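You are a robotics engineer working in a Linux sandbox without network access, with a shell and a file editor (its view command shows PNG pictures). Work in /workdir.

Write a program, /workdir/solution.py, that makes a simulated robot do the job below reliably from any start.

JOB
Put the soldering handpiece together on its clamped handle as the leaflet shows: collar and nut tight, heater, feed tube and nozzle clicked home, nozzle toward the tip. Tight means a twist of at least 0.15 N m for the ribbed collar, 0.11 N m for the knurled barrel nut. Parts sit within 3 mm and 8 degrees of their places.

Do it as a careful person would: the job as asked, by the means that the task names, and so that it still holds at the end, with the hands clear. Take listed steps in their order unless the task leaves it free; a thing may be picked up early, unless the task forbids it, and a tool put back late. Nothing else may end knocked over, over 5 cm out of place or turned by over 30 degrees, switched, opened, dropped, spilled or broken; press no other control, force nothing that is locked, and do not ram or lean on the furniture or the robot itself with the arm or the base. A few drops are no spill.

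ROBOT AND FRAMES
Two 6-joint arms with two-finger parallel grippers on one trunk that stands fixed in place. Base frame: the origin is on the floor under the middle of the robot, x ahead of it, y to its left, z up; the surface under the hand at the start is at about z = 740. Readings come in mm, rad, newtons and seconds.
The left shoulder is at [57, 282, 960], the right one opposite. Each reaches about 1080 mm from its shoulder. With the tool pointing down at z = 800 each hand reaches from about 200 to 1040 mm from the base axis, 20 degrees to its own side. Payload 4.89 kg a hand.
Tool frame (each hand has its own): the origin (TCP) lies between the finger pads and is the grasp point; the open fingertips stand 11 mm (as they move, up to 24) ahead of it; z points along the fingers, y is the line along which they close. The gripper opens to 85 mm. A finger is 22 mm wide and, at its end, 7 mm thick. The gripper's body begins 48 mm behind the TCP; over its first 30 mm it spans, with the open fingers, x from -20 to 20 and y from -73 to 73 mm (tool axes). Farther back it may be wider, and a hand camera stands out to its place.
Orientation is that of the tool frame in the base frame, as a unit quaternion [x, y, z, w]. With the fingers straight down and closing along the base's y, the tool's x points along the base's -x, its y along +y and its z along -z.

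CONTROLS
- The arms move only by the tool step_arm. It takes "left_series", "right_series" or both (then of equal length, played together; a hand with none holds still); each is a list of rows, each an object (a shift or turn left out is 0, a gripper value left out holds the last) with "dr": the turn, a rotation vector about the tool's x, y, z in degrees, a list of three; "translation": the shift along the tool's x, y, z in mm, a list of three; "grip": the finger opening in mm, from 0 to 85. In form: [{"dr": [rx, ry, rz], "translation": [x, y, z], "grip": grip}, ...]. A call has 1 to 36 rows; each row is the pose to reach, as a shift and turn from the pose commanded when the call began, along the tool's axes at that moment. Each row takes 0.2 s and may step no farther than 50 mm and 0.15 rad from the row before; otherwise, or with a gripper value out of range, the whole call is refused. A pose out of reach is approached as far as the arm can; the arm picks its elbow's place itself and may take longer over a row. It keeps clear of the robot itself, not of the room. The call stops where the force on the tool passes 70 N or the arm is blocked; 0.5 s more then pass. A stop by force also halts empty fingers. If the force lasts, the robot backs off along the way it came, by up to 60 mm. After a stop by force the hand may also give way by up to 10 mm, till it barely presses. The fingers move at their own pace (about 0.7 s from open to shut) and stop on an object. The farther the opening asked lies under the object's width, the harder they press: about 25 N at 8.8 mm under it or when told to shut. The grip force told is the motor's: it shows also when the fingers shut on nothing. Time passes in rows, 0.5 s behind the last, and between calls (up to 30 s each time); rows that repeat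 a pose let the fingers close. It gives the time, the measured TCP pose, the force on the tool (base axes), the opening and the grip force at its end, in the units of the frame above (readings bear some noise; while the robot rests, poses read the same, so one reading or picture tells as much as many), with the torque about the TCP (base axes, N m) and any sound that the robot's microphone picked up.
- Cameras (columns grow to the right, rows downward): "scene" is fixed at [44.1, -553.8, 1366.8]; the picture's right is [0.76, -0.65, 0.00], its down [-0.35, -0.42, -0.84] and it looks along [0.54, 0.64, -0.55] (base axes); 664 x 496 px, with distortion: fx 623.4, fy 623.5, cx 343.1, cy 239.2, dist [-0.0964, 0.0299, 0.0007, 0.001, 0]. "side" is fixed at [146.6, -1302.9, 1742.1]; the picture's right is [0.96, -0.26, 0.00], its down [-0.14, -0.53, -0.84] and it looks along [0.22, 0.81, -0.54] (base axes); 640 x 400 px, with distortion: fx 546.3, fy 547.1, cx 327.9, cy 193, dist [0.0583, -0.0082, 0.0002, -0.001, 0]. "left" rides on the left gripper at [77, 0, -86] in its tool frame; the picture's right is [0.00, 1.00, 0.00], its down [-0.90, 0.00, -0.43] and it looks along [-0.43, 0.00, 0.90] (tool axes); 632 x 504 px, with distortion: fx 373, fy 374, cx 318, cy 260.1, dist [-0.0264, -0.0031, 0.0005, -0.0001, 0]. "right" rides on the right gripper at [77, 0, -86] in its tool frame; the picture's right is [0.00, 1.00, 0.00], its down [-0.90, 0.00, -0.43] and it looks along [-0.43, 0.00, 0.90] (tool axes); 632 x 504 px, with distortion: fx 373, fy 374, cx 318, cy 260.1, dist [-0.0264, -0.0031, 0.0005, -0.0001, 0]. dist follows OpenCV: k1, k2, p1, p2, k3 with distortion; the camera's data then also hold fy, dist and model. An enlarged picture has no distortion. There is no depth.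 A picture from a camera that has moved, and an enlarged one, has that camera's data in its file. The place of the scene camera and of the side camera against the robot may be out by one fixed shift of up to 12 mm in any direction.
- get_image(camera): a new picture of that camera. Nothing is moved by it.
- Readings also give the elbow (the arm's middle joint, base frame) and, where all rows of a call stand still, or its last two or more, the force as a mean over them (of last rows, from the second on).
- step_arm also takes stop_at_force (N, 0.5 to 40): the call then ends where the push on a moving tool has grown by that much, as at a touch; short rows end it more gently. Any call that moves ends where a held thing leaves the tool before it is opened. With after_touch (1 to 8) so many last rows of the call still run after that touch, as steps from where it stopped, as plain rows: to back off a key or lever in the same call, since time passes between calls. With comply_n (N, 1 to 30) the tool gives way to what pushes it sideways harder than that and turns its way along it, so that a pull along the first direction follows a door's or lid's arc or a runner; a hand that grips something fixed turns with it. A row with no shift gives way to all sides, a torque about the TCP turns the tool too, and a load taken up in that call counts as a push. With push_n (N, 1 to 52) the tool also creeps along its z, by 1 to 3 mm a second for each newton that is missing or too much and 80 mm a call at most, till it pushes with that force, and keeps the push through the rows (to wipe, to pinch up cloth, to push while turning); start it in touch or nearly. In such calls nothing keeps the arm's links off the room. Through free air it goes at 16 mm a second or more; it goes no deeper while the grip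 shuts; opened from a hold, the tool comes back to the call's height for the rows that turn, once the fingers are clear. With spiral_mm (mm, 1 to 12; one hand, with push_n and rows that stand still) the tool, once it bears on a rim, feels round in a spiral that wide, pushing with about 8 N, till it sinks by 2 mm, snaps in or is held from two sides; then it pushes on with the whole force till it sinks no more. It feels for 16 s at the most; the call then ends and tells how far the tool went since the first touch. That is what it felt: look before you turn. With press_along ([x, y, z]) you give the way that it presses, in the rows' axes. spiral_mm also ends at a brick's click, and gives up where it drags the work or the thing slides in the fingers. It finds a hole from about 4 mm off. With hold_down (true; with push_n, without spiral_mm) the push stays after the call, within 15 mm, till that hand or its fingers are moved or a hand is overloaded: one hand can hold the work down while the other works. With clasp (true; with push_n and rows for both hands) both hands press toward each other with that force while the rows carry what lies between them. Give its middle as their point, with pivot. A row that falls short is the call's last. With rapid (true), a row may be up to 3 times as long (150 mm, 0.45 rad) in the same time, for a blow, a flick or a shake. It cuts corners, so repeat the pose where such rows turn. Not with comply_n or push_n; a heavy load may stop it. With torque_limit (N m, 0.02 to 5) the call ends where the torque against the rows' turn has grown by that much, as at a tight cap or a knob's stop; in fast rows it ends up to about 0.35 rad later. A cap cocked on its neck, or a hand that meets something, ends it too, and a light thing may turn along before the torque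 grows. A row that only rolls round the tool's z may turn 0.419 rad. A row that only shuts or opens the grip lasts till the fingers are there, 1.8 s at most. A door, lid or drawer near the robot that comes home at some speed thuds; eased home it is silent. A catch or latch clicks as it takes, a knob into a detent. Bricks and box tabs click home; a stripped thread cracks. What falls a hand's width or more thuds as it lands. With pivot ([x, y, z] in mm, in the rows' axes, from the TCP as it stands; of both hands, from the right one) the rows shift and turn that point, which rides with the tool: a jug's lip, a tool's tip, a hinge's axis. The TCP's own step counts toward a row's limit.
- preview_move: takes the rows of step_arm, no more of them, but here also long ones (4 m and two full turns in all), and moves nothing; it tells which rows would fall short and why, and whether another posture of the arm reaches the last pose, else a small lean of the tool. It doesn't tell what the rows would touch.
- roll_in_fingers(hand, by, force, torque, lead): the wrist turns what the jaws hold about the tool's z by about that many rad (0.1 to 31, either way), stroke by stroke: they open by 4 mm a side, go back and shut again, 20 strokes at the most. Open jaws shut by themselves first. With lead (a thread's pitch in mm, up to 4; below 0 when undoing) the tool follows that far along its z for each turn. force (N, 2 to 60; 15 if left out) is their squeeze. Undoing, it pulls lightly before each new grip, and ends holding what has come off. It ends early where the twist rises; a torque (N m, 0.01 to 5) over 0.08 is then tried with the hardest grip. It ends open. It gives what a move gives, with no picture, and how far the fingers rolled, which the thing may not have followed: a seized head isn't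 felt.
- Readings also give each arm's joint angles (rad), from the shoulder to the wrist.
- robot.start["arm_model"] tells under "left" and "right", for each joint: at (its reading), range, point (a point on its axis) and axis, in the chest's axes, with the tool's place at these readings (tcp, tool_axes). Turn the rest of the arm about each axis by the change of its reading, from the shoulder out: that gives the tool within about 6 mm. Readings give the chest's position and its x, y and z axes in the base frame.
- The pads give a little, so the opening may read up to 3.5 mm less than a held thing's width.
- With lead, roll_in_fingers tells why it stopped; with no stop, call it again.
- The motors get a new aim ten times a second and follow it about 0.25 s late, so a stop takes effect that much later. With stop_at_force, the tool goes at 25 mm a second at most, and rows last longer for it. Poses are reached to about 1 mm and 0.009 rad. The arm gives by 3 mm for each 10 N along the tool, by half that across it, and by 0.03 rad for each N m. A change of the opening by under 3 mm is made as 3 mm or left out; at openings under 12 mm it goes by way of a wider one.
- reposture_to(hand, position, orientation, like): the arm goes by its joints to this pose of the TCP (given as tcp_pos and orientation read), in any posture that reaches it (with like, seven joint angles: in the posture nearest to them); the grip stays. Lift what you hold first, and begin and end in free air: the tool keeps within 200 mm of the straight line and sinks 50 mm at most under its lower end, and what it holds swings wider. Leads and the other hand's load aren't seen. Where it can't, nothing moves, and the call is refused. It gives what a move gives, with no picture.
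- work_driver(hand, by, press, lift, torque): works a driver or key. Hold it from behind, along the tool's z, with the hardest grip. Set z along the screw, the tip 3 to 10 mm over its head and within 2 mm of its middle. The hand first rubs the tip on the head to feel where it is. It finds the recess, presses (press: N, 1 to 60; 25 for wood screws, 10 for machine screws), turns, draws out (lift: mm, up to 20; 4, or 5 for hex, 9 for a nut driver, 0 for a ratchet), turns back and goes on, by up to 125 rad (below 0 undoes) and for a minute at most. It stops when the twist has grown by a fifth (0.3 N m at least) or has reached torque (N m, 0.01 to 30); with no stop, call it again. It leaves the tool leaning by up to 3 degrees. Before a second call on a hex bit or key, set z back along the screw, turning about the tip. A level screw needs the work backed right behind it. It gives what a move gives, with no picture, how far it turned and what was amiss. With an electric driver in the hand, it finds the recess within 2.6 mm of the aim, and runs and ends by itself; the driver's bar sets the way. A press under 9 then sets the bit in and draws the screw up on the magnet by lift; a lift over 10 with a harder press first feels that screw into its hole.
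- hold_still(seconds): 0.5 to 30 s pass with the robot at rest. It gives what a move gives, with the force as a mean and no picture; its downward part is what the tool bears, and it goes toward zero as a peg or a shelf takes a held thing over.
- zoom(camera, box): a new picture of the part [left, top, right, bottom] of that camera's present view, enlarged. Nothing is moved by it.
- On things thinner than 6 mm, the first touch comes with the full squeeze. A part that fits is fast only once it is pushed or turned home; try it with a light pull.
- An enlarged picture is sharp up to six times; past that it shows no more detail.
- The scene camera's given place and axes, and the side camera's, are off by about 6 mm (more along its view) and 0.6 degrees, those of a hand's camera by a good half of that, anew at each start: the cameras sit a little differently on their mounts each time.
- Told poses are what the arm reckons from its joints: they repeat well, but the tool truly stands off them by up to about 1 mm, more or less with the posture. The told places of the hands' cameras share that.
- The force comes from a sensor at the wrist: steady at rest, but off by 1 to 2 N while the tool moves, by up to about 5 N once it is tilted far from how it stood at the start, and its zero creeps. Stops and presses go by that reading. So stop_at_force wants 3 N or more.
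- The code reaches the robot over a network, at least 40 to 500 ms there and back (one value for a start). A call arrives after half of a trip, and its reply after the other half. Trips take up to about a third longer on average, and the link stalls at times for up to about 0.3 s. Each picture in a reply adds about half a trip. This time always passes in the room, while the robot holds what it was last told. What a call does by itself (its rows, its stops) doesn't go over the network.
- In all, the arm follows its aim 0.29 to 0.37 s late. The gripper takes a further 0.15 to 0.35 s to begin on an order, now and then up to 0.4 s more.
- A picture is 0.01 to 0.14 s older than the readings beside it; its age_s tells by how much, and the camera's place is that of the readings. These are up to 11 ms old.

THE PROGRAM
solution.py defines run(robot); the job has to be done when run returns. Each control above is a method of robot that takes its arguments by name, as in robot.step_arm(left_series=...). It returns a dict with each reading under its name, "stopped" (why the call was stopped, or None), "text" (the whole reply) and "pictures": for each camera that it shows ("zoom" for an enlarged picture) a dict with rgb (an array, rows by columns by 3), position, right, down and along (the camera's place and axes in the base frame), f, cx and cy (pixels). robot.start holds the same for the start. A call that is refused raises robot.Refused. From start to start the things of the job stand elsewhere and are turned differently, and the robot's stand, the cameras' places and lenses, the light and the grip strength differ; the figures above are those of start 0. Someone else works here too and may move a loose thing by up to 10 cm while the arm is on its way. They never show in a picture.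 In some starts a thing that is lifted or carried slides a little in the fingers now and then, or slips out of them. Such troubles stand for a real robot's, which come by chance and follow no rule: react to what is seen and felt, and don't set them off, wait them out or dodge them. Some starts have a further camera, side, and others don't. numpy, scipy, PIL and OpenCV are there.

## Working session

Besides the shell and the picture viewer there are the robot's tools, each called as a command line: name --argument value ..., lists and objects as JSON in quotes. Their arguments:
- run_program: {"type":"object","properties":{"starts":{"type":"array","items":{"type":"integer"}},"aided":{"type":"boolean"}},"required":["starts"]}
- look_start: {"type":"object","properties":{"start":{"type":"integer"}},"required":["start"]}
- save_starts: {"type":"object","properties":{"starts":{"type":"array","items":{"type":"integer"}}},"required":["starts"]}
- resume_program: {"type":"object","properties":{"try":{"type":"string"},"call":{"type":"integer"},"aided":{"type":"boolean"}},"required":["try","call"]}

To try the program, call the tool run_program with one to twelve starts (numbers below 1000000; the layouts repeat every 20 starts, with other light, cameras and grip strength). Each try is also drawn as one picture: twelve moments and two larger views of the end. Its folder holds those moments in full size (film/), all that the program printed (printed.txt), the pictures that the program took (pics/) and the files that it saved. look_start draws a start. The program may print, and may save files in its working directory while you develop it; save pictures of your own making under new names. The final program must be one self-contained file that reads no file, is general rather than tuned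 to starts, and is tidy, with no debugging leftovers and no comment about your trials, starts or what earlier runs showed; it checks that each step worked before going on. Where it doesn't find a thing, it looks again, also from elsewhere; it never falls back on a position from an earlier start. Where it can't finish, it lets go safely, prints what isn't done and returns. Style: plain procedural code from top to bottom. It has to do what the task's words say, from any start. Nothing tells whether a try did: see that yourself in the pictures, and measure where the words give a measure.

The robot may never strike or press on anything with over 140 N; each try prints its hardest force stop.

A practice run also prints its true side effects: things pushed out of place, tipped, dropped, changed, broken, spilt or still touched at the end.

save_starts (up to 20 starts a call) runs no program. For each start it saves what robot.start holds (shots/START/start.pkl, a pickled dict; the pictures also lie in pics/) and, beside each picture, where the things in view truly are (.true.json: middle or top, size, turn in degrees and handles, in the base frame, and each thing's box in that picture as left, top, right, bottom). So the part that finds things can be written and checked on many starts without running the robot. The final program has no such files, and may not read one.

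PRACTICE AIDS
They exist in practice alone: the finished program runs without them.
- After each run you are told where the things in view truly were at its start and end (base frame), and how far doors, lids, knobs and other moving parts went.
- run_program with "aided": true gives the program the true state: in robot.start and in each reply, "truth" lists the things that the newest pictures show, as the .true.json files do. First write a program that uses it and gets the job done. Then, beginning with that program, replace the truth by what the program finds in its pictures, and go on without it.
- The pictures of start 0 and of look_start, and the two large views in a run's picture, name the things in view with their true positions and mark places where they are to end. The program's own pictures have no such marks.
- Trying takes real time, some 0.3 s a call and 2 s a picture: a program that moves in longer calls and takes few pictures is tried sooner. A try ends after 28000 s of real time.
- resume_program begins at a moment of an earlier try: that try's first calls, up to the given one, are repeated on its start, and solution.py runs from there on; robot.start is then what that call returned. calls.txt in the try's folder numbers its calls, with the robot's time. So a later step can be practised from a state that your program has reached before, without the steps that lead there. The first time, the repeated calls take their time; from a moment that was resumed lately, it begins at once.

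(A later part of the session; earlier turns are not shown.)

View /workdir/tmp/ends033.png

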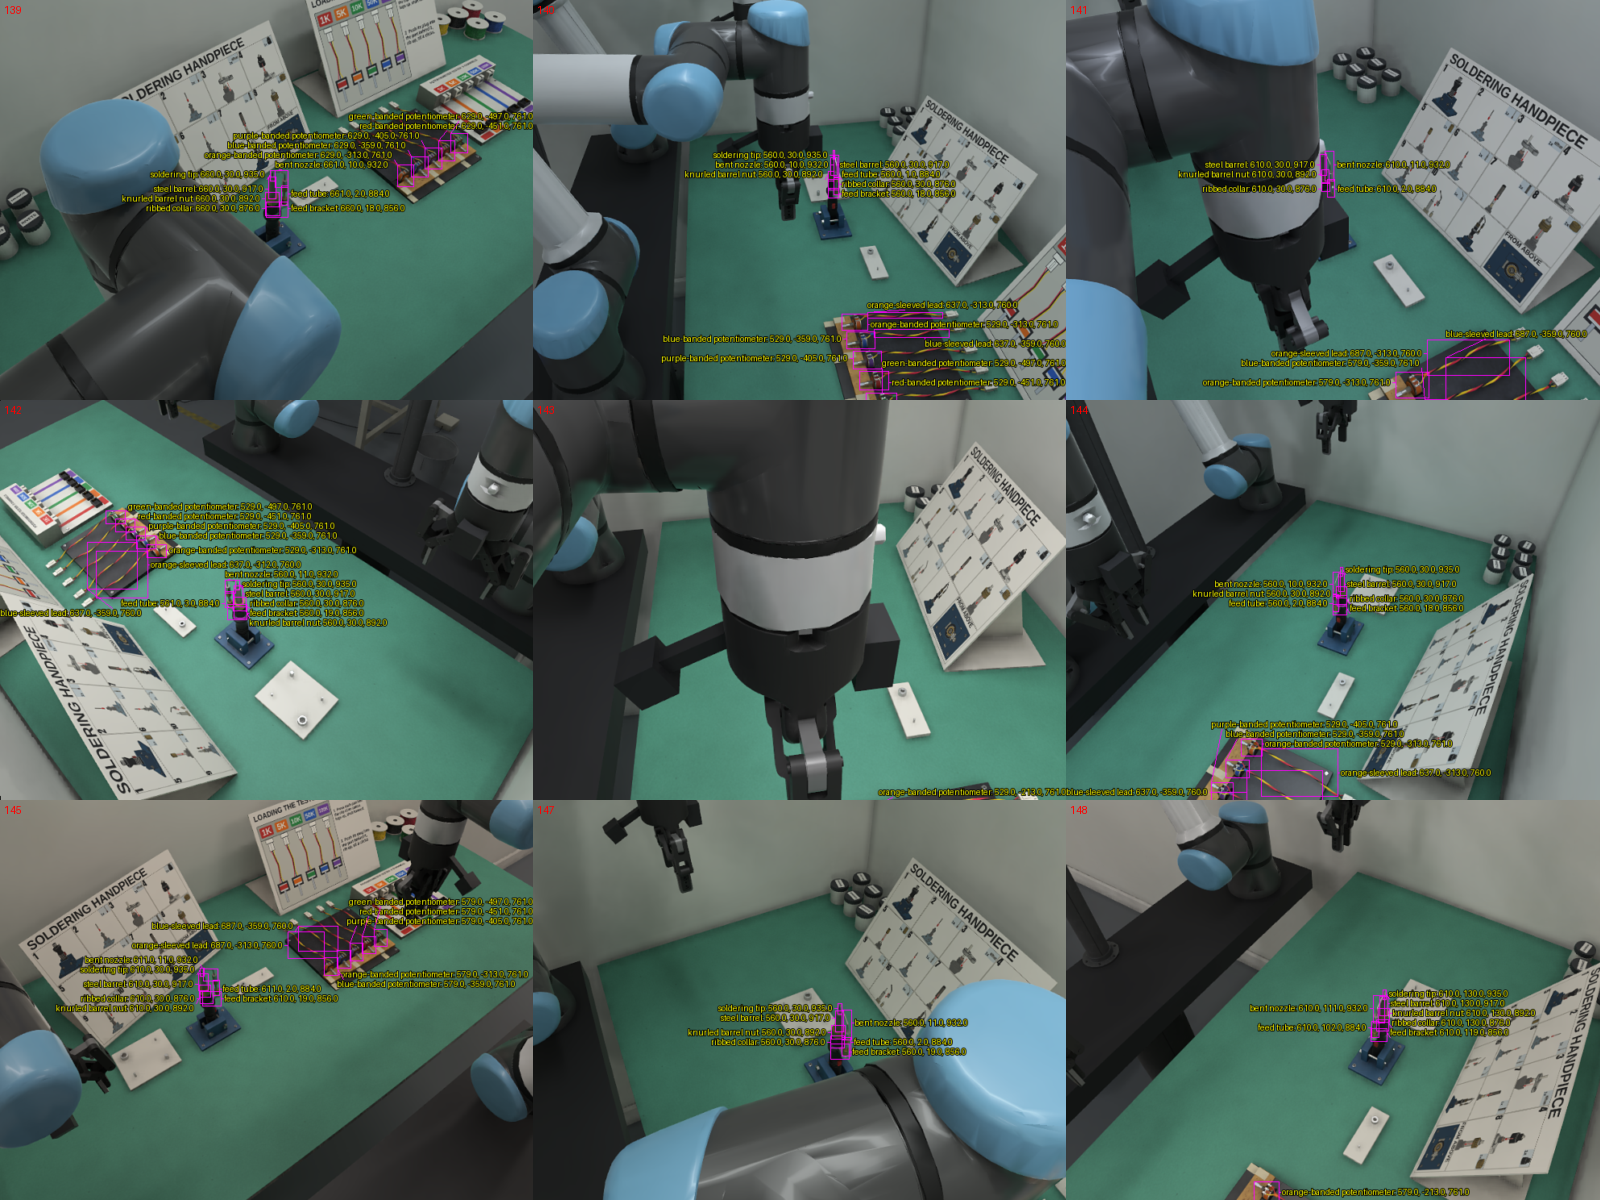

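View /workdir/runs/033_start147/film.png

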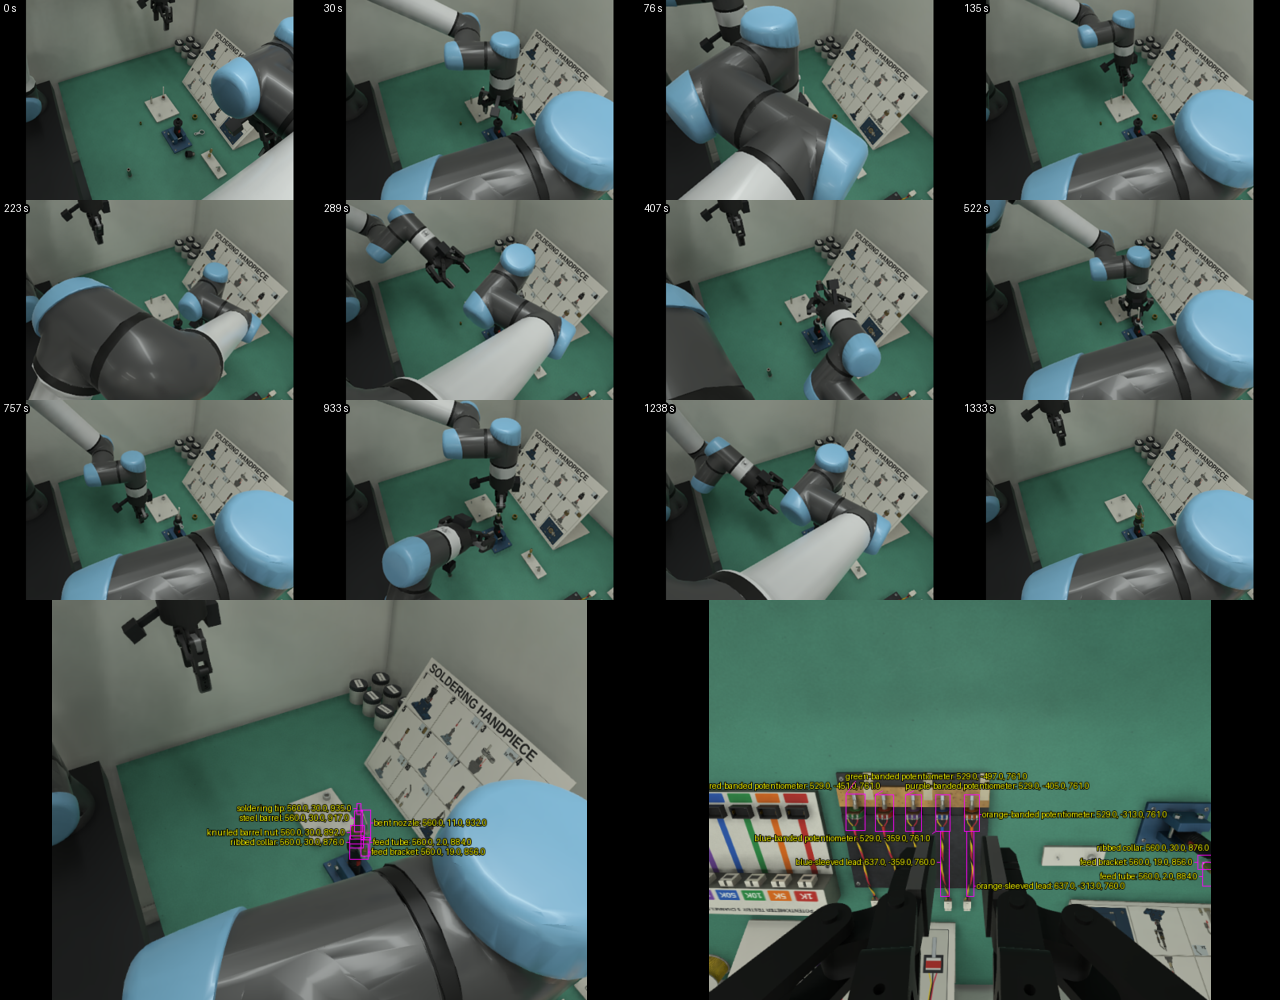

